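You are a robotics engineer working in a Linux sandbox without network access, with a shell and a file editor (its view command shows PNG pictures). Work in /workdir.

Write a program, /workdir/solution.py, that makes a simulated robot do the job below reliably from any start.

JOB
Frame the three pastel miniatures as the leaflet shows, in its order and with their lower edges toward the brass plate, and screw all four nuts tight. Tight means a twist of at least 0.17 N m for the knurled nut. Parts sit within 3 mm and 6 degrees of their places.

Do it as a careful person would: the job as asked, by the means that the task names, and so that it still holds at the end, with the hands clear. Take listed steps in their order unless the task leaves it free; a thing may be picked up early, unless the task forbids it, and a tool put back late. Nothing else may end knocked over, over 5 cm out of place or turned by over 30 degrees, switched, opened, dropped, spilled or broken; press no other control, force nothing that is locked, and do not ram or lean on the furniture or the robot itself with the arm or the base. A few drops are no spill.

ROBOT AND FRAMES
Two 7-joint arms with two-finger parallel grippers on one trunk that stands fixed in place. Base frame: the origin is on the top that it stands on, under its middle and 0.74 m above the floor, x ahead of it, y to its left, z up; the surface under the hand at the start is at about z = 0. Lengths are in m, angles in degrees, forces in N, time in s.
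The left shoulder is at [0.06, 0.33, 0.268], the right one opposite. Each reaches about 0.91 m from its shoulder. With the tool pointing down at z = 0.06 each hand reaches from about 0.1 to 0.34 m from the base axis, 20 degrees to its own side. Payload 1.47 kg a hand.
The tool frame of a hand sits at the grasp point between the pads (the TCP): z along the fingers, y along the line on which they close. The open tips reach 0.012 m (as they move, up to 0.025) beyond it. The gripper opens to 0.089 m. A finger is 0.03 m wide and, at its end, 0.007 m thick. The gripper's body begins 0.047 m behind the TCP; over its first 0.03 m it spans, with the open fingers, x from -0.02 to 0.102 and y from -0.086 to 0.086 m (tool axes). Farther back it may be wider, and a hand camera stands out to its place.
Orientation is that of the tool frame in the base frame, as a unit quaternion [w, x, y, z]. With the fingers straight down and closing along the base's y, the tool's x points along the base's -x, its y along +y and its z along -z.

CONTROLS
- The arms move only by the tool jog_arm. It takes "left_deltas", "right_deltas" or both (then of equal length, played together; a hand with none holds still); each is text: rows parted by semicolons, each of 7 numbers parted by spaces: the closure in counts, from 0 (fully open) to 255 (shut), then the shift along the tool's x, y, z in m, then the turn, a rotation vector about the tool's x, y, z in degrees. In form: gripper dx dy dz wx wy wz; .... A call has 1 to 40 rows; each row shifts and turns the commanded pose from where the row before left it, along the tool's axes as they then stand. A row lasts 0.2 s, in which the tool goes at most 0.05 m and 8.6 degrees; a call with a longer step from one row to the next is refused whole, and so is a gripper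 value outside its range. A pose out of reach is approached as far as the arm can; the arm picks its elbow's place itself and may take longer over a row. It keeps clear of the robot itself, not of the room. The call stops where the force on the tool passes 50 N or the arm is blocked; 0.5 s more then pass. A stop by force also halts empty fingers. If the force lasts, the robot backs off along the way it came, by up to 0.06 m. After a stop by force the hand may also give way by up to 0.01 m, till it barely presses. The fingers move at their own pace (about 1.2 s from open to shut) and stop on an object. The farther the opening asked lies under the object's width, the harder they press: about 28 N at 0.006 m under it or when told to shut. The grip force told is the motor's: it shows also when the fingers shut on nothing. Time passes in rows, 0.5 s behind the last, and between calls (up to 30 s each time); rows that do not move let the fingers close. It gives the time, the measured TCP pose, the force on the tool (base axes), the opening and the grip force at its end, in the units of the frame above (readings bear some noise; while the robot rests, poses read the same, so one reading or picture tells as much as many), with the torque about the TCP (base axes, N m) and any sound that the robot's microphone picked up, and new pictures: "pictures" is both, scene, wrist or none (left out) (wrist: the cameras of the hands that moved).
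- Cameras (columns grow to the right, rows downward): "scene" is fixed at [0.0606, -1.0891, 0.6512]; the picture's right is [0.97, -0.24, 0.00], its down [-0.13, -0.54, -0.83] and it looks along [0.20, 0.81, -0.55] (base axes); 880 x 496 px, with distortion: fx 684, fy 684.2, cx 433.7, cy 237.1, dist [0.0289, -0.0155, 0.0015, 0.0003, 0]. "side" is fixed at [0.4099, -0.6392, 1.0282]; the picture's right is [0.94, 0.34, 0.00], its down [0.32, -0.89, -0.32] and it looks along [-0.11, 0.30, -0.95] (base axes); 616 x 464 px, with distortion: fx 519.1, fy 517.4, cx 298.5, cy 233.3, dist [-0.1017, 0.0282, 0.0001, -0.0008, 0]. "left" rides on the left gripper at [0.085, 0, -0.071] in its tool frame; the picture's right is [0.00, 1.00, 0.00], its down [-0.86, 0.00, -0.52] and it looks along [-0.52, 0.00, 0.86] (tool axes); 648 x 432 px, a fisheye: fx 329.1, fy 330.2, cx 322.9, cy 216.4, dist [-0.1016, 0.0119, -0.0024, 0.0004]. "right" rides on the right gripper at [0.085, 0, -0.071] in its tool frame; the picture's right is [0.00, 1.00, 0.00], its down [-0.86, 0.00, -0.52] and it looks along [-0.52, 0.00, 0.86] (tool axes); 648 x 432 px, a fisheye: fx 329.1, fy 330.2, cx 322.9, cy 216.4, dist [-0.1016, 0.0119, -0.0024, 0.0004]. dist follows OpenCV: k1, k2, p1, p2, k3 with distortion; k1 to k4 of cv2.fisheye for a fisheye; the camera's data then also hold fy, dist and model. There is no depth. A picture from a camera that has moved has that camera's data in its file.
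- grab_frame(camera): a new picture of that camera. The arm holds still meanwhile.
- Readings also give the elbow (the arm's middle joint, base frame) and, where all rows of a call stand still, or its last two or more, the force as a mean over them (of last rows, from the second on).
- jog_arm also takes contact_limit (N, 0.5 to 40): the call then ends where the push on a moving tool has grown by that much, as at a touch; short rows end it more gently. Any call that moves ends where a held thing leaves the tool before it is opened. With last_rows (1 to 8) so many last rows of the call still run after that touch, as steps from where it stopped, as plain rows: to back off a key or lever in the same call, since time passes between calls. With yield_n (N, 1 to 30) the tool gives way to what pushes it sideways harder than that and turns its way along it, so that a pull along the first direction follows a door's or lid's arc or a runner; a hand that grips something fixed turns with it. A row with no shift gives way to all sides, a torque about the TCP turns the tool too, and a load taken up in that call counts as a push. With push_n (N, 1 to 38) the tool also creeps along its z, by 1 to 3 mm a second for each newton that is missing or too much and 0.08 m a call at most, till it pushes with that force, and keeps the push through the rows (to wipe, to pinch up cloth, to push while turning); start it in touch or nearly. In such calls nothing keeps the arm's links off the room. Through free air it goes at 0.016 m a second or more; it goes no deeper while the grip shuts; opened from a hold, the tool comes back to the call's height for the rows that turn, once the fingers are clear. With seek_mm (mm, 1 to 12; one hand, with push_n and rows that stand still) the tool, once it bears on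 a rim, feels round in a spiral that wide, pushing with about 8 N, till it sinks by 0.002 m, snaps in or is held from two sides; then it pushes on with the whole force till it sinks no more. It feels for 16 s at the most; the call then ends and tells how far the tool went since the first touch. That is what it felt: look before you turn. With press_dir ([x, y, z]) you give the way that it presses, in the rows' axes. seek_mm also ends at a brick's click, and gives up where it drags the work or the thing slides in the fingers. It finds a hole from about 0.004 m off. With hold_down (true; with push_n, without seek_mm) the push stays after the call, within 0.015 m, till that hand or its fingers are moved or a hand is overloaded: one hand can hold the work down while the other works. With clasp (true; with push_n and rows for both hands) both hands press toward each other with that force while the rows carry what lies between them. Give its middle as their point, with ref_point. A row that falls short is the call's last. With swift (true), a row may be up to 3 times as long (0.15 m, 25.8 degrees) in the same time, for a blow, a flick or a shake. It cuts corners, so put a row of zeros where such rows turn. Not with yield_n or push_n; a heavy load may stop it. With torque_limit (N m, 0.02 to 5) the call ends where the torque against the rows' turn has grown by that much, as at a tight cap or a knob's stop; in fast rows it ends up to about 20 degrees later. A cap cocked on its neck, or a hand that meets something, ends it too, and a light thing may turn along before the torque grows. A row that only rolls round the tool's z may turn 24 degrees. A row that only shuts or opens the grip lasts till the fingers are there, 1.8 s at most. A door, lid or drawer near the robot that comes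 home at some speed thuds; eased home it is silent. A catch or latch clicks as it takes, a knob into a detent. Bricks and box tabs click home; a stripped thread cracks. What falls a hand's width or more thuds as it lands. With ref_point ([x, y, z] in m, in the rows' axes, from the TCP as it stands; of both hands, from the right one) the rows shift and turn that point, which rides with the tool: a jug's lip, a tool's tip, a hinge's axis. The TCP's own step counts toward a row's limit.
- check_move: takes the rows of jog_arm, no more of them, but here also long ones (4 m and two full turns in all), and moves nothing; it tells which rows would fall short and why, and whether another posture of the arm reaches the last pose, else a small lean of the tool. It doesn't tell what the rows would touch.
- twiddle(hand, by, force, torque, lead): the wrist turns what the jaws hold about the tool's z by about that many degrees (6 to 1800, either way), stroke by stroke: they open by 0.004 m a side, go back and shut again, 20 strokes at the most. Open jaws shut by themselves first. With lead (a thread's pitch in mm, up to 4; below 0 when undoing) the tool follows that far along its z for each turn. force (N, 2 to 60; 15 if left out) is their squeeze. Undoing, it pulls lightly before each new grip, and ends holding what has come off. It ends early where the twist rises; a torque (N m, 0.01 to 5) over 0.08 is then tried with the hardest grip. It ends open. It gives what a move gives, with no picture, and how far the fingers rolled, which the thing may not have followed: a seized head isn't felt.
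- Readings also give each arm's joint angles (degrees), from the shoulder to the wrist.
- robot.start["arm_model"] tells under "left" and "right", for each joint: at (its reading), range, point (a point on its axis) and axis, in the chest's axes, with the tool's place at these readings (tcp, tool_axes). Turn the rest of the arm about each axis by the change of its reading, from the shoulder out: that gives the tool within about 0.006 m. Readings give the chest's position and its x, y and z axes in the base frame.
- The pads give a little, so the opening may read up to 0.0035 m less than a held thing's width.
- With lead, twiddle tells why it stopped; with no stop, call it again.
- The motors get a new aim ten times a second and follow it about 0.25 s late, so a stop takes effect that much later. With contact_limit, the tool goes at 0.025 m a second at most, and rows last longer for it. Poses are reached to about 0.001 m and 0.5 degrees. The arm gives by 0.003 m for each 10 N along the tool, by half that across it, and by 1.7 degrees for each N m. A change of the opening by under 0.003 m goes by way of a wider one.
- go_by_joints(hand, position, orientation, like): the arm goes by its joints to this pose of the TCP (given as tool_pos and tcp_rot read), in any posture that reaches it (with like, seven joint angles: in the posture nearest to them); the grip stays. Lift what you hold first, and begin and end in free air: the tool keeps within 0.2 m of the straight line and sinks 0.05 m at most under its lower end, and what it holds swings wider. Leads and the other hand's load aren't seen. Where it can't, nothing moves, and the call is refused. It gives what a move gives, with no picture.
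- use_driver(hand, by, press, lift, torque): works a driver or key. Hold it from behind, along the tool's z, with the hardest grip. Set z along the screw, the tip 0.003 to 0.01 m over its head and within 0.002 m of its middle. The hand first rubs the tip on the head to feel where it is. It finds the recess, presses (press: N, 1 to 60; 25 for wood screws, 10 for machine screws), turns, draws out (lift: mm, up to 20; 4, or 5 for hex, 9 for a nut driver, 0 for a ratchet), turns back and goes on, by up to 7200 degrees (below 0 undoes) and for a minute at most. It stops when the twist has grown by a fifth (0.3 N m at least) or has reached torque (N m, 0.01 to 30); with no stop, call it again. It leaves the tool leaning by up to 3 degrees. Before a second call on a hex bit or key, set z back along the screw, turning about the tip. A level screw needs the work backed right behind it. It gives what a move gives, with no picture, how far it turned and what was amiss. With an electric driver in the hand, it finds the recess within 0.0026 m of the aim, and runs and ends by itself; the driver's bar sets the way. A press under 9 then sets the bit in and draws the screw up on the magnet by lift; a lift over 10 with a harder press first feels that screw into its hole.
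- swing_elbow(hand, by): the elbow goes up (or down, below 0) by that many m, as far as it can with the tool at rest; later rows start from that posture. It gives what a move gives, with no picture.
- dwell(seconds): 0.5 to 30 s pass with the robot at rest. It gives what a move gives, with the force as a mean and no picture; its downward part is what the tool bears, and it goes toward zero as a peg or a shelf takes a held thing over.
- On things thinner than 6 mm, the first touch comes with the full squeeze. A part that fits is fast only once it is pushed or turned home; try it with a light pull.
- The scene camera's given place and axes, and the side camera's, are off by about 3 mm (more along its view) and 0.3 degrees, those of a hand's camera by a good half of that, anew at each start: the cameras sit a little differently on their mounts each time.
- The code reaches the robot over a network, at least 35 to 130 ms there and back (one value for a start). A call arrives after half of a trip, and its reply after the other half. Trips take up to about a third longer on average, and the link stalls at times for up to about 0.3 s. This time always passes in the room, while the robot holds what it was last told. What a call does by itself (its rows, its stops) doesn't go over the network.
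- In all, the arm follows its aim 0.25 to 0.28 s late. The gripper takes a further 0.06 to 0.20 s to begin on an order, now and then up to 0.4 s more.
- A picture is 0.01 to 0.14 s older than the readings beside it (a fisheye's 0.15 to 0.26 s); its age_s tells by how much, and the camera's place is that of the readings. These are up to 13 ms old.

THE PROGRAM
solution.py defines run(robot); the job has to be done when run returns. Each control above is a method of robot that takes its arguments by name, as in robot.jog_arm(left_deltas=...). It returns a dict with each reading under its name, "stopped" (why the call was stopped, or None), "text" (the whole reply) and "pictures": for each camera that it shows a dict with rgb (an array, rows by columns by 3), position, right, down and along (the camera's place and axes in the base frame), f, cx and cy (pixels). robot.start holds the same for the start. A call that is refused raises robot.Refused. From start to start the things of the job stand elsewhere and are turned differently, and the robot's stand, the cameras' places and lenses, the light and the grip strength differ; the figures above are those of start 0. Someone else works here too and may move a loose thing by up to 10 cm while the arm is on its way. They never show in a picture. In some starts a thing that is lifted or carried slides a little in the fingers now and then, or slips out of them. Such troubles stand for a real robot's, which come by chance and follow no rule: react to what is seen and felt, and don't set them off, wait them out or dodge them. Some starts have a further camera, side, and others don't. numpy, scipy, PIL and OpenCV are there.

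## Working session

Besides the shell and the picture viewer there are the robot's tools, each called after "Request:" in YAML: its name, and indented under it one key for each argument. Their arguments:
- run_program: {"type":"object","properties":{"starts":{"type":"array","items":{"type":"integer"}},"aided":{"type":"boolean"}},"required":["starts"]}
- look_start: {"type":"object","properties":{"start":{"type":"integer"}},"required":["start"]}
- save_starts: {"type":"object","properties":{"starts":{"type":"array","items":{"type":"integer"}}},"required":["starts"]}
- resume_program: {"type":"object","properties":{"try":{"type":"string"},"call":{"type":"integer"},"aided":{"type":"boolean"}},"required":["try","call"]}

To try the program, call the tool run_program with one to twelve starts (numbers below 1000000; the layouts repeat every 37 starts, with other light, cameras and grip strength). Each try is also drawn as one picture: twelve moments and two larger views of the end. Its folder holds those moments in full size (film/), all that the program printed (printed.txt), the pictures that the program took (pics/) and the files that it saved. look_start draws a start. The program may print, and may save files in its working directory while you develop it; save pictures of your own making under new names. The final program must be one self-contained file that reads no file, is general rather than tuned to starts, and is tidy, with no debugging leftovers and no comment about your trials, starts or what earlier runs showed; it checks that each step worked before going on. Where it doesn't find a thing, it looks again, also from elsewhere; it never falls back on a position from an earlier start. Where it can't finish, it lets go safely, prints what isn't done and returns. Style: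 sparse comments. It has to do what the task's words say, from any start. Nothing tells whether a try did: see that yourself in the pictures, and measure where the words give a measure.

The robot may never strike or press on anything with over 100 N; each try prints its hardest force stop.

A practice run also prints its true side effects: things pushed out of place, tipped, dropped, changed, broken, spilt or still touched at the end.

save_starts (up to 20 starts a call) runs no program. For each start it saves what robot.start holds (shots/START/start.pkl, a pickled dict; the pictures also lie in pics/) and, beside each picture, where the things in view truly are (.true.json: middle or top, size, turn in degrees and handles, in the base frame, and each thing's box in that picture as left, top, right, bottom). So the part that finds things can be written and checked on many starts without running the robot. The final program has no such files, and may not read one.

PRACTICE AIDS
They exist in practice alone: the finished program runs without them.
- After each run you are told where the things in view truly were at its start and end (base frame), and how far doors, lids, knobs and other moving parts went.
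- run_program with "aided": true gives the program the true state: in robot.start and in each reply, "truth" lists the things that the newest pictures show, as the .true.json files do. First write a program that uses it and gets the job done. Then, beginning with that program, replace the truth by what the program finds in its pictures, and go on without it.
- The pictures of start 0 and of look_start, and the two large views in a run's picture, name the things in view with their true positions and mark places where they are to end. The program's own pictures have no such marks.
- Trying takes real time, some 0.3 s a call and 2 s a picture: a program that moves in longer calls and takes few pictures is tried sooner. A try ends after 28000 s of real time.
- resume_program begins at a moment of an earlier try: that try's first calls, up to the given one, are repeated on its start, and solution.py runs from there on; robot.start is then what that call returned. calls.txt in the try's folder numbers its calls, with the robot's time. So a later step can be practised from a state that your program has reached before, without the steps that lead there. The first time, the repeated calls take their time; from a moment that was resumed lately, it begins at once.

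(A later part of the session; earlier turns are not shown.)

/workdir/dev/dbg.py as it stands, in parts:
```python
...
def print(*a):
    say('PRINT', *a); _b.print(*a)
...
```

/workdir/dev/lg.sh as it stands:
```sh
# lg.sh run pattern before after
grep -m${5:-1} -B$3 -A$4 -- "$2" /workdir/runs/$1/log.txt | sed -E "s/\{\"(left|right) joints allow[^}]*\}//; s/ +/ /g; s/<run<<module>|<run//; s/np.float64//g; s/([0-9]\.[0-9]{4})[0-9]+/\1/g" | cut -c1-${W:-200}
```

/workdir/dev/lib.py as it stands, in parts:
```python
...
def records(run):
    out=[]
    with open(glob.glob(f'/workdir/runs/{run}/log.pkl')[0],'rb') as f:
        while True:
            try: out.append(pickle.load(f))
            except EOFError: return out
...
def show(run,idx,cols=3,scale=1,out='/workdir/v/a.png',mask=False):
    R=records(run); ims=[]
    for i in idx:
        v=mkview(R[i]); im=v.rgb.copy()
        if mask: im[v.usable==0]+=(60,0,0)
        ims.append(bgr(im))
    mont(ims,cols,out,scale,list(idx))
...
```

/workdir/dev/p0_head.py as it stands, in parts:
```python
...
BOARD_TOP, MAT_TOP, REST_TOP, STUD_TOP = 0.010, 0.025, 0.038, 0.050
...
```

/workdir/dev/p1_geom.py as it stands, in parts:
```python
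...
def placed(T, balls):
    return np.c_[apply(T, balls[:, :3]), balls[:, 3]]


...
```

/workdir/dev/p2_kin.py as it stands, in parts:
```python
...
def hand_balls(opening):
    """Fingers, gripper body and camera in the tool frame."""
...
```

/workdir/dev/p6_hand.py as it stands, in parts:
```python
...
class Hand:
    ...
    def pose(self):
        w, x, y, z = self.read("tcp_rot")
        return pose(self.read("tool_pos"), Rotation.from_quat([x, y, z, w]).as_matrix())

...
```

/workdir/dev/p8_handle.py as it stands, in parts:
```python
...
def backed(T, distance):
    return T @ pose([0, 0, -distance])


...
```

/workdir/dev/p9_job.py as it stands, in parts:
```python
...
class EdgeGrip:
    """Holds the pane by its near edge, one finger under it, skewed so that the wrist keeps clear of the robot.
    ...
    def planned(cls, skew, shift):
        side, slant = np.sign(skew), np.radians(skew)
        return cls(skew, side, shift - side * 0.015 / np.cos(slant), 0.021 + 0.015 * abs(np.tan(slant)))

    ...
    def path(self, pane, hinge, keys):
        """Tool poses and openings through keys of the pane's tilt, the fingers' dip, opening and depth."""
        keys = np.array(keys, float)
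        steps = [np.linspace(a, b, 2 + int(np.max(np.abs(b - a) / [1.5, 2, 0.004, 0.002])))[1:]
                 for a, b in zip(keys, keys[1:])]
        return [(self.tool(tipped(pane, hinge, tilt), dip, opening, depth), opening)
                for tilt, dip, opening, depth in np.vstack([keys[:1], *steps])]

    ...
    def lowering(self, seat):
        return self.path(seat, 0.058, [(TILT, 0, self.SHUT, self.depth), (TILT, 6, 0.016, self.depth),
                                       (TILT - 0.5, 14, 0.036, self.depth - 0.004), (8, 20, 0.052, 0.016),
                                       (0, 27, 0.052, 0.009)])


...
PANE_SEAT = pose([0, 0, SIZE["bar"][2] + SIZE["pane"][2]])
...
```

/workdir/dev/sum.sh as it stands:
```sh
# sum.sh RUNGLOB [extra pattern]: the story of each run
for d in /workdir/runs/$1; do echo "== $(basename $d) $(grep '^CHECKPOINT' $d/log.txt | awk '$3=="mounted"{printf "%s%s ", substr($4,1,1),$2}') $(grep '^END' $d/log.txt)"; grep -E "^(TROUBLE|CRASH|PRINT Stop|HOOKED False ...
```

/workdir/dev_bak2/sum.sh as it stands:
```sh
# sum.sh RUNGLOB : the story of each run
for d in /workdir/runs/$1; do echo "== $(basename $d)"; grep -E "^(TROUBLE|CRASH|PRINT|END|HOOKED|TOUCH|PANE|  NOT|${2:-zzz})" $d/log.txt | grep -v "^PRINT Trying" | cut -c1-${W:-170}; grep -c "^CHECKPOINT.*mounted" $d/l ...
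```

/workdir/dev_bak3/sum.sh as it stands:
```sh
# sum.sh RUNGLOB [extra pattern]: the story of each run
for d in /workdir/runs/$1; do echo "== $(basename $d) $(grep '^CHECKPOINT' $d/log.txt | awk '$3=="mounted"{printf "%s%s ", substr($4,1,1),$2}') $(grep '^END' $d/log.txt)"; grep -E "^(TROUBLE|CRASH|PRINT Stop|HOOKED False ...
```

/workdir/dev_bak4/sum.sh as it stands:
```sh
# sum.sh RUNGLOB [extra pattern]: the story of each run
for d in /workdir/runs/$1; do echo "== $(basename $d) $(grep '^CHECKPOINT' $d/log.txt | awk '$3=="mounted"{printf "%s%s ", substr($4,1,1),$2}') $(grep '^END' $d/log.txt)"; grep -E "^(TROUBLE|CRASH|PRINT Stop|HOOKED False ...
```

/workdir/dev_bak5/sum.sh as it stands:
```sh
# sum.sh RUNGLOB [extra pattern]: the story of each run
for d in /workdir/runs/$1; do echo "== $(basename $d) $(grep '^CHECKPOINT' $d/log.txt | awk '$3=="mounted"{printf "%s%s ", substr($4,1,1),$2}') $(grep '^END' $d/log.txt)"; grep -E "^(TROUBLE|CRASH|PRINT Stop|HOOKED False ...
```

Request:
run_program:
  starts: [88,89,90,91,92,93]
  aided: true

```text
start 88: the program ran to its end; ended at 730 s after 422 calls; force stops 0; side effects: none; picture: runs/037_start88/film.png
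truly, at the start (base frame, m): sunset miniature middle [0.224, -0.019, 0.016], turned 86.0 degrees; birch miniature middle [0.253, -0.289, 0.016], turned 103.0 degrees; moonlight miniature middle [0.201, -0.384, 0.012], turned -12.0 degrees; spacer bar middle [0.37, -0.443, 0.017], turned -26.0 degrees; spacer bar middle [0.511, -0.518, 0.017], turned 106.0 degrees; acrylic pane middle [0.373, 0.075, 0.04], turned 0.0 degrees; knurled nut middle [0.274, -0.171, 0.018], turned -122.0 degrees; knurled nut middle [0.303, -0.392, 0.018], turned -122.0 degrees; knurled nut middle [0.202, -0.467, 0.008], turned -147.0 degrees; knurled nut middle [0.48, -0.402, 0.018], turned 148.0 degrees; frame back middle [0.428, -0.2, 0.03], turned -90.0 degrees; framing work board middle [0.373, -0.2, 0.019], turned -90.0 degrees; leaflet middle [0.643, -0.195, 0.133], turned -89.0 degrees
truly, at the end (base frame, m): sunset miniature middle [0.43, -0.129, 0.029], turned -90.0 degrees; birch miniature middle [0.43, -0.203, 0.028], turned -90.0 degrees; moonlight miniature middle [0.431, -0.275, 0.028], turned -90.0 degrees; spacer bar middle [0.427, -0.085, 0.032], turned -90.0 degrees; spacer bar middle [0.426, -0.323, 0.032], turned 90.0 degrees; acrylic pane middle [0.427, -0.204, 0.04], turned -90.0 degrees; knurled nut middle [0.382, -0.322, 0.055], turned 38.0 degrees; knurled nut middle [0.472, -0.322, 0.055], turned 36.0 degrees; knurled nut middle [0.472, -0.084, 0.055], turned 13.0 degrees; knurled nut middle [0.382, -0.084, 0.055], turned -53.0 degrees

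start 89: the program ran to its end; ended at 1351 s after 763 calls; force stops 0; side effects: none; picture: runs/037_start89/film.png
truly, at the start (base frame, m): sunset miniature middle [0.358, -0.615, 0.016], turned 30.0 degrees; birch miniature middle [0.191, -0.186, 0.011], turned -40.0 degrees; moonlight miniature middle [0.184, -0.471, 0.011], turned 39.0 degrees; spacer bar middle [0.422, -0.472, 0.017], turned 6.0 degrees; spacer bar middle [0.475, -0.598, 0.017], turned 167.0 degrees; acrylic pane middle [0.373, 0.025, 0.04], turned 0.0 degrees; knurled nut middle [0.312, -0.243, 0.018], turned 61.0 degrees; knurled nut middle [0.321, -0.463, 0.018], turned 28.0 degrees; knurled nut middle [0.215, -0.27, 0.013], turned 45.0 degrees; knurled nut middle [0.294, -0.291, 0.018], turned -42.0 degrees; frame back middle [0.428, -0.25, 0.03], turned -90.0 degrees; leaflet middle [0.642, -0.249, 0.133], turned -92.0 degrees; framing work board middle [0.373, -0.25, 0.019], turned -90.0 degrees
truly, at the end (base frame, m): sunset miniature middle [0.426, -0.177, 0.028], turned -92.0 degrees; birch miniature middle [0.424, -0.249, 0.028], turned -92.0 degrees; moonlight miniature middle [0.422, -0.321, 0.028], turned -92.0 degrees; spacer bar middle [0.423, -0.13, 0.032], turned -92.0 degrees; spacer bar middle [0.416, -0.367, 0.032], turned 88.0 degrees; acrylic pane middle [0.42, -0.248, 0.04], turned -92.0 degrees; knurled nut middle [0.378, -0.129, 0.055], turned -139.0 degrees; knurled nut middle [0.371, -0.367, 0.055], turned -167.0 degrees; knurled nut middle [0.468, -0.131, 0.055], turned -77.0 degrees; knurled nut middle [0.461, -0.369, 0.055], turned 117.0 degrees
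Trying again: the pane does not go onto the studs.
Trying again: the nut slipped out of the fingers.

start 90: the program ran to its end; ended at 1114 s after 728 calls; force stops 0; side effects: none; picture: runs/037_start90/film.png
truly, at the start (base frame, m): sunset miniature middle [0.21, -0.604, 0.013], turned -173.0 degrees; birch miniature middle [0.277, -0.356, 0.016], turned -180.0 degrees; moonlight miniature middle [0.206, -0.445, 0.012], turned 90.0 degrees; spacer bar middle [0.374, -0.502, 0.017], turned 107.0 degrees; spacer bar middle [0.273, -0.491, 0.017], turned -5.0 degrees; acrylic pane middle [0.373, 0.025, 0.04], turned 0.0 degrees; knurled nut middle [0.309, -0.284, 0.018], turned 108.0 degrees; knurled nut middle [0.511, -0.566, 0.018], turned 80.0 degrees; knurled nut middle [0.171, -0.275, 0.008], turned -93.0 degrees; knurled nut middle [0.424, -0.599, 0.018], turned 90.0 degrees; frame back middle [0.428, -0.25, 0.03], turned -90.0 degrees; framing work board middle [0.373, -0.25, 0.019], turned -90.0 degrees; leaflet middle [0.647, -0.27, 0.133], turned -89.0 degrees
truly, at the end (base frame, m): sunset miniature middle [0.432, -0.178, 0.028], turned -90.0 degrees; birch miniature middle [0.432, -0.25, 0.028], turned -90.0 degrees; moonlight miniature middle [0.432, -0.321, 0.028], turned -90.0 degrees; spacer bar middle [0.428, -0.131, 0.032], turned 90.0 degrees; spacer bar middle [0.429, -0.368, 0.032], turned -90.0 degrees; acrylic pane middle [0.429, -0.25, 0.04], turned -90.0 degrees; knurled nut middle [0.309, -0.284, 0.018], turned 108.0 degrees; knurled nut middle [0.511, -0.566, 0.018], turned 80.0 degrees; knurled nut middle [0.171, -0.275, 0.008], turned -93.0 degrees; knurled nut middle [0.424, -0.599, 0.018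], turned 90.0 degrees
Trying again: the left hand fell short.
Trying again: no hand can take the pane to the frame.
Trying again: no hand can take the pane to the frame.
Trying again: no hand can take the pane to the frame.
Trying again: no hand can take the pane to the frame.
Trying again: no hand can take the pane to the frame.
Trying again: no hand can take the pane to the frame.
Trying again: no hand can take the pane to the frame.
Trying again: no hand can take the pane to the frame.
Trying again: no hand can take the pane to the frame.
Trying again: no hand can take the pane to the frame.
Trying again: no hand can take the pane to the frame.
Trying again: no hand can take the pane to the frame.
Trying again: no hand can take the pane to the frame.
Trying again: no hand can take the pane to the frame.
Trying again: no hand can take the pane to the frame.
Trying again: no hand can take the pane to the frame.
Trying again: no hand can take the pane to the frame.
Trying again: no hand can take the pane to the frame.
Trying again: no hand can take the pane to the frame.
Trying again: no hand can take the pane to the frame.
Trying again: no hand can take the pane to the frame.
Trying again: no hand can take the pane to the frame.
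Trying again: no hand can take the pane to the frame.
Stopped: the pane could not be put in. Not done: pane, nut, nut, nut, nut.

start 91: the program ran to its end; ended at 823 s after 503 calls; force stops 0; side effects: none; picture: runs/037_start91/film.png
truly, at the start (base frame, m): sunset miniature middle [0.174, -0.511, 0.006], turned -6.0 degrees; birch miniature middle [0.2, -0.074, 0.011], turned -2.0 degrees; moonlight miniature middle [0.264, -0.281, 0.016], turned -89.0 degrees; spacer bar middle [0.392, -0.419, 0.017], turned 150.0 degrees; spacer bar middle [0.435, -0.529, 0.017], turned -91.0 degrees; acrylic pane middle [0.373, 0.075, 0.04], turned 0.0 degrees; knurled nut middle [0.201, -0.192, 0.008], turned -118.0 degrees; knurled nut middle [0.26, -0.373, 0.018], turned 62.0 degrees; knurled nut middle [0.213, -0.425, 0.012], turned 79.0 degrees; knurled nut middle [0.168, -0.421, 0.008], turned -68.0 degrees; leaflet middle [0.649, -0.178, 0.133], turned -91.0 degrees; frame back middle [0.428, -0.2, 0.03], turned -90.0 degrees; framing work board middle [0.373, -0.2, 0.019], turned -90.0 degrees
truly, at the end (base frame, m): sunset miniature middle [0.432, -0.128, 0.028], turned -91.0 degrees; birch miniature middle [0.431, -0.199, 0.028], turned -90.0 degrees; moonlight miniature middle [0.431, -0.271, 0.028], turned -91.0 degrees; spacer bar middle [0.429, -0.08, 0.032], turned 89.0 degrees; spacer bar middle [0.426, -0.318, 0.032], turned -90.0 degrees; acrylic pane middle [0.427, -0.199, 0.04], turned -91.0 degrees; knurled nut middle [0.471, -0.319, 0.055], turned 38.0 degrees; knurled nut middle [0.383, -0.08, 0.055], turned -136.0 degrees; knurled nut middle [0.473, -0.081, 0.055], turned -33.0 degrees; knurled nut middle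 [0.381, -0.318, 0.055], turned -179.0 degrees
Trying again: the nut is not where it was seen.

start 92: the program ran to its end; ended at 984 s after 588 calls; force stops 0; side effects: none; picture: runs/037_start92/film.png
truly, at the start (base frame, m): sunset miniature middle [0.28, -0.383, 0.016], turned 8.0 degrees; birch miniature middle [0.297, -0.102, 0.016], turned 126.0 degrees; moonlight miniature middle [0.199, -0.158, 0.011], turned -177.0 degrees; spacer bar middle [0.411, -0.517, 0.017], turned -177.0 degrees; spacer bar middle [0.356, -0.607, 0.017], turned 82.0 degrees; acrylic pane middle [0.373, 0.025, 0.04], turned 0.0 degrees; knurled nut middle [0.197, -0.386, 0.008], turned 112.0 degrees; knurled nut middle [0.433, -0.425, 0.018], turned -33.0 degrees; knurled nut middle [0.489, -0.559, 0.018], turned -169.0 degrees; knurled nut middle [0.211, -0.505, 0.012], turned 112.0 degrees; frame back middle [0.428, -0.25, 0.03], turned -90.0 degrees; leaflet middle [0.644, -0.243, 0.133], turned -92.0 degrees; framing work board middle [0.373, -0.25, 0.019], turned -90.0 degrees
truly, at the end (base frame, m): sunset miniature middle [0.433, -0.178, 0.028], turned -90.0 degrees; birch miniature middle [0.433, -0.25, 0.028], turned -90.0 degrees; moonlight miniature middle [0.433, -0.322, 0.028], turned -90.0 degrees; spacer bar middle [0.428, -0.13, 0.032], turned 90.0 degrees; spacer bar middle [0.429, -0.369, 0.032], turned -90.0 degrees; acrylic pane middle [0.429, -0.25, 0.04], turned -89.0 degrees; knurled nut middle [0.474, -0.131, 0.055], turned 0.0 degrees; knurled nut middle [0.384, -0.131, 0.055], turned 126.0 degrees; knurled nut middle [0.474, -0.369, 0.055], turned -9.0 degrees; knurled nut middle [0.384, -0.369, 0.055], turned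 26.0 degrees
Trying again: the birch slipped out of the fingers.
Trying again: the moonlight slipped out of the fingers.
Trying again: the nut is not where it was seen.
Trying again: the nut slipped out of the fingers.

start 93: the program ran to its end; ended at 676 s after 412 calls; force stops 0; side effects: none; picture: runs/037_start93/film.png
truly, at the start (base frame, m): sunset miniature middle [0.335, -0.127, 0.016], turned -66.0 degrees; birch miniature middle [0.191, 0.154, 0.011], turned -107.0 degrees; moonlight miniature middle [0.288, 0.15, 0.016], turned -90.0 degrees; spacer bar middle [0.418, -0.032, 0.017], turned 87.0 degrees; spacer bar middle [0.27, -0.003, 0.017], turned 77.0 degrees; acrylic pane middle [0.373, 0.425, 0.04], turned 0.0 degrees; knurled nut middle [0.209, -0.085, 0.008], turned 166.0 degrees; knurled nut middle [0.19, -0.134, 0.008], turned 145.0 degrees; knurled nut middle [0.511, -0.098, 0.018], turned 134.0 degrees; knurled nut middle [0.417, -0.099, 0.018], turned 72.0 degrees; frame back middle [0.428, 0.15, 0.03], turned -90.0 degrees; framing work board middle [0.373, 0.15, 0.019], turned -90.0 degrees; leaflet middle [0.644, 0.111, 0.133], turned -90.0 degrees
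truly, at the end (base frame, m): sunset miniature middle [0.429, 0.222, 0.028], turned -90.0 degrees; birch miniature middle [0.43, 0.15, 0.028], turned -89.0 degrees; moonlight miniature middle [0.431, 0.078, 0.028], turned -89.0 degrees; spacer bar middle [0.425, 0.269, 0.032], turned -89.0 degrees; spacer bar middle [0.427, 0.032, 0.032], turned -89.0 degrees; acrylic pane middle [0.425, 0.149, 0.04], turned 91.0 degrees; knurled nut middle [0.382, 0.031, 0.055], turned 58.0 degrees; knurled nut middle [0.47, 0.269, 0.055], turned -55.0 degrees; knurled nut middle [0.472, 0.031, 0.055], turned -66.0 degrees; knurled nut middle [0.38, 0.269, 0.055], turned -127.0 degrees
```

```bash
cd /workdir; N=20 sh dev/sum.sh '037*'
```

```text
== 037_start88 s83 b113 m176 b206 b236 p300 n330 n360 n390 n420  END real 1025s cpu 64s undone []
 @ 135 recover moonlight
== 037_start89 s82 b122 m152 b182 b212 p563 n593 n623 n680 n761  END real 1788s cpu 94s undone []
 gauged bar SLID [ 0.2 1.41 -1.78 -0.02 0.04 -0.01] off [-0.8 -0.1 0.7] yaw -90/-90 tilt 0/1
HOOKED False
HOOKED False
HOOKED False
HOOKED False
HOOKED False
HOOKED False
HOOKED False
HOOKED False
HOOKED False
HOOKED False
T lay_pane the pane does not go onto the studs
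 @ 426 recover pane
HOOKED False
HOOKED False
HOOKED False
HOOKED False
T screw_on the nut slipped out of the fingers
 @ 639 recover nut
 @ 713 recover nut
== 037_start90 s79 b109 m139 b169 b199  END real 1407s cpu 146s undone ['pane', 'nut', 'nut', 'nut', 'nut']
T arrive the left hand fell short
 @ 254 recover pane
T take_pane no hand can take the pane to the frame
 @ 273 recover pane
T take_pane no hand can take the pane to the frame
 @ 292 recover pane
T take_pane no hand can take the pane to the frame
 @ 311 recover pane
T take_pane no hand can take the pane to the frame
 @ 330 recover pane
T take_pane no hand can take the pane to the frame
 @ 349 recover pane
T take_pane no hand can take the pane to the frame
 @ 368 recover pane
T take_pane no hand can take the pane to the frame
 @ 387 recover pane
T take_pane no hand can take the pane to the frame
 @ 406 recover pane
T take_pane no hand can take the pane to the frame
 @ 425 recover pane
== 037_start91 s96 b126 m156 b186 b216 p280 n334 n364 n470 n500  END real 1124s cpu 79s undone []
 gauged moonlight SLID [ 0.3 -2. -0.72 -0. -0. -0. ] off [-0.9 -0.3 0.2] yaw -90/-90 tilt 0/0
T locate the nut is not where it was seen
 @ 291 recover nut
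 gauged nut SLID [ 0.17 0.23 -0.17 -3.26 0.88 0. ] off [-0.2 -0.4 0.8] yaw -0/167 tilt 3/0
 @ 395 recover nut
 @ 428 recover nut
== 037_start92 s86 b145 m205 b235 b265 p328 n358 n424 n554 n586  END real 1294s cpu 100s undone []
T insert the birch slipped out of the fingers
 @ 102 recover birch
T arrive stopped (right hand): the held thing left the tool; the commanded pose is now the measured one
T insert the moonlight slipped out of the fingers
 @ 161 recover moonlight
T arrive stopped (right hand): the held thing left the tool; the commanded pose is now the measured one
 gauged moonlight SLID [ 0. -3.2 -0.24 -0.69 0. 0. ] off [-0.9 -0.5 0.2] yaw -90/-90 tilt 0/0
 @ 381 recover nut
T locate the nut is not where it was seen
 @ 441 recover nut
 @ 485 recover nut
T screw_on the nut slipped out of the fingers
 @ 513 recover nut
== 037_start93 s81 b111 m141 b171 b201 p256 n286 n316 n379 n410  END real 998s cpu 61s undone []
 gauged moonlight SLID [ 0.2 -1.7 -1.24 0. 0. 0. ] off [-1. 0.1 -0.1] yaw -90/-90 tilt 0/0
 gauged bar SLID [ 0.23 -1.01 -1.77 -1.24 0.02 -0.16] off [-1.4 0.2 -2. ] yaw -90/-90 tilt 1/0
 @ 338 recover nut
```

```bash
cd /workdir; grep -v -E "go_|view|loose" runs/037_start90/log.txt | grep -m1 -B32 -A12 "TROUBLE" | sed -E 's/ +/ /g; s/<run<<module>//' | cut -c1-170; echo; grep -v -E "go_|view|DEV" runs/037_start89/log.txt | grep -A75 -m1 "TOOK pane" | sed -E 's/ +/ /g; s/<run<<module>//' | cut -c1-150
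```

```text
 l jog #229 373s [ 0.3659 -0.2497 0.1255] o0.0040 F [-0.4, -0.4, -1.2] follow<move<carry<lay_pane
 DEV l -1.27 -0.89 0.28 0.14 follow<move<carry<lay_pane<mount
 l jog #230 374s [ 0.3579 -0.2499 0.0949] o0.0040 F [-0.7, -0.8, -1.6] follow<move<lay_pane
 DEV l -1.44 -1.09 0.01 0.19 follow<move<lay_pane<mount<assemble
 DEV r -0.34 -0.24 -0.23 0.15 swing<go<look_from<<genexpr><watch_pane<lay_pane
 DEV r -0.34 -0.19 -0.23 0.16 swing<go<look_from<<genexpr><watch_pane<lay_pane
 DEV r -0.44 -0.49 -0.13 0.11 REST
 DEV r -0.49 -0.59 -0.03 0.26 swing<go<look_from<<genexpr><watch_pane<lay_pane
 DEV r -0.39 -0.59 -0.13 0.28 REST
 watched [-1.08 0.93 -2.1 -0.6 -0.04 -2.79] off [ 0.6 0.7 -1.1] yaw -92/-92 tilt 13/13
 l jog #238 393s [ 0.3574 -0.2535 0.0859] o0.0040 F [-0.3, 0.0, -1.1] follow<move<lay_pane
 DEV l -1.1 -0.44 0.52 0.37 follow<move<lay_pane<mount<assemble
 DEV r -1.31 -0.53 -0.23 0.28 swing<go<look_from<<genexpr><watch_pane<lay_pane
 DEV r -1.11 -0.53 -0.13 0.28 RESET
 DEV r -0.85 -0.56 -0.23 0.28 swing<go<look_from<<genexpr><watch_pane<lay_pane
 DEV r -0.75 -0.36 -0.23 0.20 REST
 watched [-0.13 -0.49 -0.95 -0.11 0.18 0.13] off [-0.7 0.7 -2.6] yaw -90/-90 tilt 12/12
 DEV r -1.06 -1.16 -0.0 0.21 swing<go<<genexpr><park<try_park<lay_pane
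 l jog #246 414s [ 0.3576 -0.2535 0.0838] o0.0040 F [0.2, -0.2, -1.2] follow<move<hook_pane
 DEV l -1.52 -0.59 -0.28 0.12 follow<move<hook_pane<lay_pane<mount
 l jog #248 418s [ 0.3582 -0.2537 0.0701] o0.0040 F [-0.3, -0.1, -1.5] feel<hook_pane<lay_pane
 DEV l -0.92 -0.79 0.02 0.12 feel<hook_pane<lay_pane<mount
HOOKED True
 l jog #250 424s [ 0.3622 -0.2563 0.0684] o0.0513 F [0.2, -0.6, 0.2] follow<lay_pane<mount
 DEV l -1.12 -1.14 1.1 0.40 follow<lay_pane<mount<assemble<run
 DEV l -1.12 -0.94 0.9 0.36 RESET
 l jog #252 426s [ 0.3417 -0.2496 0.0787] o0.0513 F [-1.0, 0.5, -0.6] follow<move<withdraw<lay_pane
 DEV l -0.14 0.09 -0.48 0.00 follow<move<withdraw<lay_pane<mount
 l jog #253 427s [ 0.3417 -0.2494 0.1042] o0.0513 F [0.3, -0.9, 1.3] {'left hand out of reach, approached as far as the arm can': 'row 2 (row 2: the arm would meet the ot
 DEV l -0.14 0.29 -19.98 0.48 follow<move<withdraw<lay_pane<mount
 ARRIVE off [ -0.1 0.3 -20. ] follow<move<withdraw<lay_pane<mount
 DEV l 0.06 0.09 -19.78 0.48 RESET
TROUBLE in arrive the left hand fell short
PRINT Trying again: the left hand fell short.
CHECKPOINT 254 recover pane
 DEV l 0.0 0.0 0.1 0.00 REST
 DEV r -0.86 -0.56 0.2 0.05 REST
MOUNT pane
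 DEV l 0.4 -0.41 0.35 0.18 swing<go<<genexpr><park<measure_pane<take_pane
 DEV l -0.31 -0.99 0.4 0.29 swing<go<<genexpr><park<measure_pane<take_pane
 DEV r -1.08 1.16 -0.05 0.16 swing<go<look_at<measure_pane<take_pane<mount
 DEV r -0.78 -0.24 -0.25 0.16 REST
 DEV r 0.28 0.77 0.25 0.12 swing<go<look_at<measure_pane<take_pane<mount
 DEV r 0.18 0.77 0.25 0.12 REST
 DEV r -0.09 -1.27 -0.15 0.20 swing<go<look_at<measure_pane<take_pane<mount

TOOK pane left 20
CHECKPOINT 244 pane held
 > lay_pane
 l jog #245 398s [ 0.366 -0.2486 0.1253] o0.0041 F [-0.5, 0.6, -1.6] follow<move<carry<lay_pane
 l jog #246 399s [ 0.3578 -0.2497 0.0962] o0.0041 F [0.4, 0.4, -1.9] follow<move<lay_pane
 watched [ 0.03 0.46 -1.66 -0.79 0.04 -1.37] off [-0.1 -0.2 -1.2] yaw -91/-91 tilt 13/13
 l jog #254 416s [ 0.3584 -0.251 0.0856] o0.0041 F [0.1, 0.1, -0.5] follow<move<lay_pane
 watched [ 0.14 -0.73 -0.36 -0.29 -0.31 0.44] off [-0.1 0.2 -0.7] yaw -89/-90 tilt 12/12
 l jog #265 436s [ 0.3593 -0.2498 0.0819] o0.0041 F [0.0, -0.3, -1.7] follow<move<hook_pane
 l jog #267 439s [ 0.3594 -0.251 0.0719] o0.0041 F [0.5, -0.6, 0.6] TOUCH feel<hook_pane<lay_pane
 l jog #269 441s [ 0.3595 -0.2511 0.0718] o0.0041 F [-1.3, -0.2, 1.4] TOUCH feel<hook_pane<lay_pane
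 l jog #271 444s [ 0.3595 -0.251 0.0716] o0.0041 F [0.8, -0.6, 1.1] TOUCH feel<hook_pane<lay_pane
HOOKED False
 l jog #273 446s [ 0.3593 -0.2502 0.0843] o0.0041 F [-0.4, 1.0, -1.1] follow<move<lay_pane
 watched [-0.19 0.41 -0.17 0.1 0.24 0.19] off [ 0.3 -0.4 -2.1] yaw -90/-90 tilt 12/12
 l jog #283 467s [ 0.3579 -0.2497 0.0832] o0.0041 F [0.0, -0.9, -1.8] follow<move<hook_pane
 l jog #285 470s [ 0.3587 -0.2506 0.0719] o0.0041 F [-0.3, -1.7, -0.3] TOUCH feel<hook_pane<lay_pane
 l jog #287 472s [ 0.3587 -0.2507 0.0718] o0.0041 F [-0.2, 0.6, 1.2] TOUCH feel<hook_pane<lay_pane
HOOKED False
 l jog #289 474s [ 0.3582 -0.2516 0.0837] o0.0041 F [0.0, -0.8, -1.3] follow<move<lay_pane
 watched [-0.28 0.05 -0.11 -0.01 0.05 -0.29] off [ 0.2 -0.5 -1.8] yaw -90/-90 tilt 12/12
 l jog #299 497s [ 0.3576 -0.2507 0.0824] o0.0041 F [-0.3, 0.0, -1.8] follow<move<hook_pane
 l jog #301 501s [ 0.3584 -0.2508 0.072 ] o0.0041 F [-0.4, -0.2, 0.9] TOUCH feel<hook_pane<lay_pane
 l jog #303 503s [ 0.3585 -0.2508 0.0719] o0.0041 F [-0.4, 0.0, 2.1] TOUCH feel<hook_pane<lay_pane
HOOKED False
 l jog #305 506s [ 0.3587 -0.2527 0.0846] o0.0041 F [-0.7, 0.1, -2.3] follow<move<lay_pane
 watched [ 0.21 0.1 -0.2 0.12 -0.17 0.19] off [ 0. -0.5 -1.6] yaw -90/-90 tilt 12/12
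 l jog #315 529s [ 0.3591 -0.2531 0.0832] o0.0041 F [-0.4, -0.2, -2.1] follow<move<hook_pane
 l jog #317 532s [ 0.3578 -0.2515 0.0718] o0.0041 F [1.6, 0.9, -0.8] TOUCH feel<hook_pane<lay_pane
 l jog #319 535s [ 0.3583 -0.2518 0.0718] o0.0041 F [0.2, 0.4, -0.7] TOUCH feel<hook_pane<lay_pane
 l jog #321 537s [ 0.3583 -0.2517 0.0717] o0.0041 F [0.5, 0.4, 1.0] TOUCH feel<hook_pane<lay_pane
HOOKED False
 l jog #323 540s [ 0.3585 -0.2503 0.0858] o0.0041 F [-0.6, 0.0, -1.6] follow<move<lay_pane
 watched [ 0.11 -1.1 0.67 0.08 0.26 -0.16] off [-1.4 -0.3 -0.9] yaw -90/-90 tilt 12/12
 l jog #333 564s [ 0.3586 -0.2505 0.0831] o0.0041 F [0.0, -0.3, -0.8] follow<move<hook_pane
 l jog #335 567s [ 0.3592 -0.2513 0.0716] o0.0041 F [-0.4, 0.2, 0.2] TOUCH feel<hook_pane<lay_pane
 l jog #337 569s [ 0.3593 -0.2513 0.0715] o0.0041 F [0.0, 0.0, 1.7] TOUCH feel<hook_pane<lay_pane
HOOKED False
 l jog #339 571s [ 0.3599 -0.2514 0.0842] o0.0041 F [1.0, -0.2, -1.4] follow<move<lay_pane
 watched [ 0.03 1.97 -0.28 -0.31 0.25 0.16] off [ 0.9 0.2 -1.7] yaw -90/-90 tilt 12/12
 l jog #349 593s [ 0.3597 -0.2505 0.0822] o0.0041 F [-0.5, 0.3, -2.6] follow<move<hook_pane
 l jog #351 596s [ 0.3593 -0.2509 0.0723] o0.0041 F [-0.1, -1.3, -0.4] TOUCH feel<hook_pane<lay_pane
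 l jog #353 598s [ 0.3594 -0.251 0.0721] o0.0041 F [-0.6, 1.7, 1.0] TOUCH feel<hook_pane<lay_pane
HOOKED False
 l jog #355 600s [ 0.3591 -0.2503 0.0841] o0.0041 F [0.8, 0.2, -1.7] follow<move<lay_pane
 watched [ 0.47 -0.26 0.28 0.15 0.3 0.16] off [ 0.9 -0.4 -1.1] yaw -90/-90 tilt 12/11
 l jog #365 623s [ 0.3594 -0.2481 0.0816] o0.0041 F [0.0, 0.2, -1.7] follow<move<hook_pane
 l jog #367 626s [ 0.3583 -0.2483 0.0718] o0.0041 F [0.1, 0.4, 0.2] TOUCH feel<hook_pane<lay_pane
 l jog #369 629s [ 0.3583 -0.2484 0.0717] o0.0041 F [0.4, -0.1, 0.4] TOUCH feel<hook_pane<lay_pane
HOOKED False
 l jog #371 631s [ 0.3573 -0.2495 0.0837] o0.0041 F [-0.9, -1.0, -0.9] follow<move<lay_pane
 watched [-0.57 -0.52 -0.51 -0.07 -0.52 0.03] off [-0.4 -0. -1.9] yaw -90/-90 tilt 12/12
 l jog #381 654s [ 0.3587 -0.2523 0.0826] o0.0041 F [-0.2, 0.1, -0.9] follow<move<hook_pane
 l jog #383 657s [ 0.3594 -0.2532 0.0725] o0.0041 F [0.4, 0.9, 0.1] TOUCH feel<hook_pane<lay_pane
 l jog #385 660s [ 0.3585 -0.2535 0.0724] o0.0041 F [0.2, 0.7, 2.1] TOUCH feel<hook_pane<lay_pane
 l jog #387 662s [ 0.3585 -0.253 0.0722] o0.0041 F [-0.5, -0.1, 1.6] TOUCH feel<hook_pane<lay_pane
 l jog #389 664s [ 0.3586 -0.253 0.0722] o0.0041 F [0.9, 0.0, 1.7] TOUCH feel<hook_pane<lay_pane
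HOOKED False
 l jog #391 666s [ 0.3582 -0.2503 0.0847] o0.0041 F [-0.2, -0.2, -1.0] follow<move<lay_pane
 watched [ 0.19 0.4 0.01 -0.11 0.06 -0.24] off [ 0.9 -0.5 -2.1] yaw -91/-91 tilt 12/12
 l jog #401 689s [ 0.356 -0.2518 0.0833] o0.0041 F [0.8, 0.3, -1.8] follow<move<hook_pane
 l jog #403 692s [ 0.357 -0.2513 0.0725] o0.0041 F [0.2, -0.4, 0.6] TOUCH feel<hook_pane<lay_pane
 l jog #405 695s [ 0.357 -0.2513 0.0723] o0.0041 F [1.2, -0.2, -0.1] TOUCH feel<hook_pane<lay_pane
HOOKED False
 l jog #407 697s [ 0.3577 -0.2515 0.084 ] o0.0041 F [0.5, 0.8, -1.2] follow<move<lay_pane
 watched [ 0.24 -0.38 0.37 0.07 -0.02 0.36] off [ 0.3 -0.8 -1.8] yaw -90/-90 tilt 12/11
 l jog #417 720s [ 0.3596 -0.2515 0.0825] o0.0041 F [-0.7, 0.4, -1.5] follow<move<hook_pane
 l jog #419 723s [ 0.3603 -0.2511 0.0724] o0.0041 F [-0.9, -0.2, 1.0] TOUCH feel<hook_pane<lay_pane
 l jog #421 725s [ 0.3603 -0.2511 0.0724] o0.0041 F [0.1, 0.4, 1.6] TOUCH feel<hook_pane<lay_pane
 l jog #423 728s [ 0.3603 -0.2511 0.0724] o0.0041 F [0.4, -0.3, 1.3] TOUCH feel<hook_pane<lay_pane
 l jog #425 730s [ 0.3603 -0.2511 0.0724] o0.0041 F [-0.4, -0.8, 0.8] TOUCH feel<hook_pane<lay_pane
HOOKED False
TROUBLE in lay_pane the pane does not go onto the studs
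PRINT Trying again: the pane does not go onto the studs.
CHECKPOINT 426 recover pane
 l jog #427 732s [ 0.36 -0.2517 0.0991] o0.0041 F [-0.5, 0.0, -1.7] follow<move<empty_hands<recover
```

```bash
cd /workdir; grep -m1 "out of reach" runs/037_start90/log.txt | cut -c1-600; grep -B14 -m1 "follow<move<hook_pane" runs/037_start90/log.txt | grep "go_" | cut -c1-260; cat > dev/t_z.py <<'E'
from lib import *
F=pose([0,0,MAT_TOP]); seat=F@PANE_SEAT
for skew in (10,20,28,35,-10,-20):
    g=EdgeGrip.planned(skew,0); down=g.lowering(seat); path=down+[(backed(down[-1][0],0.024),0.052)]
    B=np.vstack([placed(T,hand_balls(o)) for T,o in path]); low=B[B[:,2]-B[:,3]<0.031]
    print(skew,'lowest',[round(float((placed(T,hand_balls(o))@[0,0,1,-1]).min()),4) for T,o in path[::3]],'x',(low[:,0]-low[:,3]).min().round(3),(low[:,0]+low[:,3]).max().round(3),'y',(low[:,1]-low[:,3]).min().round(3),(low[:,1]+low[:,3]).max().round(3))
    b0=placed(down[0][0],hand_balls(0.004)); i=np.argsort(b0[:,2]-b0[:,3])[:6]; print(b0[i].round(3).tolist())
E
cd dev; python3 t_z.py; python3 -c "
from lib import *
R=records('037_start89'); idx=[r['n'] for r in R if 'watch' in r['tag']]; show('037_start89',idx[2:4]+idx[-2:],2,1)"
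```

```text
    l jog #253 427s [ 0.3417 -0.2494  0.1042] o0.0513 F [0.3, -0.9, 1.3]   {'left hand out of reach, approached as far as the arm can': 'row 2 (row 2: the arm would meet the other arm; short by 0.004 m and 0.0 degrees)'} follow<move<withdraw<lay_pane
   !! r go_by_joints go_by_joints was refused: it found no way there; nothing moved swing<go<<genexpr><park o 0.0232 [ 0.3525 -0.6684  0.1923] t409.1  1
   !! r go_by_joints go_by_joints was refused: it found no way there; nothing moved swing<go<<genexpr><park o 0.0232 [ 0.3525 -0.6684  0.1923] t409.1  1
   !! r go_by_joints go_by_joints was refused: it found no way there; nothing moved swing<go<<genexpr><park o 0.0232 [ 0.3525 -0.6684  0.1923] t409.1  1
   !! r go_by_joints go_by_joints was refused: it found no way there; nothing moved swing<go<<genexpr><park o 0.0232 [ 0.3525 -0.6684  0.1923] t409.1  1
   !! r go_by_joints go_by_joints was refused: it found no way there; nothing moved swing<go<<genexpr><park o 0.0232 [ 0.3525 -0.6684  0.1923] t409.1  1
   !! r go_by_joints go_by_joints was refused: it found no way there; nothing moved swing<go<<genexpr><park o 0.0232 [ 0.3525 -0.6684  0.1923] t409.1  1
   !! r go_by_joints go_by_joints was refused: it found no way there; nothing moved swing<go<<genexpr><park o 0.0232 [ 0.3525 -0.6684  0.1923] t409.1  1
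   !! r go_by_joints go_by_joints was refused: it found no way there; nothing moved swing<go<<genexpr><park o 0.0232 [ 0.3525 -0.6684  0.1923] t409.1  1
   !! r go_by_joints go_by_joints was refused: it found no way there; nothing moved swing<go<<genexpr><park o 0.0232 [ 0.3525 -0.6684  0.1923] t409.1  1
   !! r go_by_joints go_by_joints was refused: it found no way there; nothing moved swing<go<<genexpr><park o 0.0232 [ 0.3525 -0.6684  0.1923] t409.1  1
   !! r go_by_joints go_by_joints was refused: it found no way there; nothing moved swing<go<<genexpr><park o 0.0232 [ 0.3525 -0.6684  0.1923] t409.1  1
   !! r go_by_joints go_by_joints was refused: it found no way there; nothing moved swing<go<<genexpr><park o 0.0232 [ 0.3525 -0.6684  0.1923] t409.1  1
   !! r go_by_joints go_by_joints was refused: it found no way there; nothing moved swing<go<<genexpr><park o 0.0232 [ 0.3525 -0.6684  0.1923] t409.1  1
   !! r go_by_joints go_by_joints was refused: it found no way there; nothing moved swing<go<<genexpr><park o 0.0232 [ 0.3525 -0.6684  0.1923] t409.1  1
10 lowest [0.0173, 0.0228, 0.0293, 0.037, 0.0374, 0.0355, 0.0282, 0.0342] x -0.031 0.015 y -0.15 -0.054
[[-0.018, -0.111, 0.024, 0.006], [-0.008, -0.113, 0.024, 0.006], [0.002, -0.115, 0.025, 0.006], [-0.018, -0.16, 0.07, 0.037], [-0.013, -0.088, 0.051, 0.011], [0.003, -0.09, 0.051, 0.011]]
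20 lowest [0.0165, 0.0217, 0.028, 0.0354, 0.0365, 0.0352, 0.0281, 0.0342] x -0.045 0.014 y -0.151 -0.055
[[-0.025, -0.107, 0.023, 0.006], [-0.016, -0.111, 0.024, 0.006], [-0.007, -0.114, 0.024, 0.006], [-0.035, -0.156, 0.069, 0.037], [-0.017, -0.085, 0.05, 0.011], [-0.002, -0.09, 0.051, 0.011]]
28 lowest [0.0157, 0.0206, 0.0266, 0.0338, 0.0356, 0.0348, 0.0279, 0.0342] x -0.086 0.011 y -0.187 -0.055
[[-0.031, -0.104, 0.022, 0.006], [-0.022, -0.108, 0.023, 0.006], [-0.013, -0.113, 0.024, 0.006], [-0.049, -0.15, 0.068, 0.037], [-0.021, -0.083, 0.049, 0.011], [-0.06, -0.171, 0.076, 0.037]]
35 lowest [0.0149, 0.0195, 0.0252, 0.0321, 0.0341, 0.0365, 0.0299, 0.0233] x -0.097 0.009 y -0.18 -0.056
[[-0.035, -0.1, 0.021, 0.006], [-0.027, -0.105, 0.023, 0.006], [-0.019, -0.111, 0.024, 0.006], [-0.06, -0.143, 0.067, 0.037], [-0.074, -0.163, 0.075, 0.037], [-0.023, -0.08, 0.049, 0.011]]
-10 lowest [0.0173, 0.0228, 0.0293, 0.037, 0.0374, 0.0355, 0.0282, 0.0342] x -0.015 0.031 y -0.15 -0.054
[[0.018, -0.111, 0.024, 0.006], [0.008, -0.113, 0.024, 0.006], [-0.002, -0.115, 0.025, 0.006], [0.018, -0.16, 0.07, 0.037], [0.013, -0.088, 0.051, 0.011], [-0.003, -0.09, 0.051, 0.011]]
-20 lowest [0.0165, 0.0217, 0.028, 0.0354, 0.0365, 0.0352, 0.0281, 0.0342] x -0.014 0.045 y -0.151 -0.055
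[[0.025, -0.107, 0.023, 0.006], [0.016, -0.111, 0.024, 0.006], [0.007, -0.114, 0.024, 0.006], [0.035, -0.156, 0.069, 0.037], [0.017, -0.085, 0.05, 0.011], [0.002, -0.09, 0.051, 0.011]]
```

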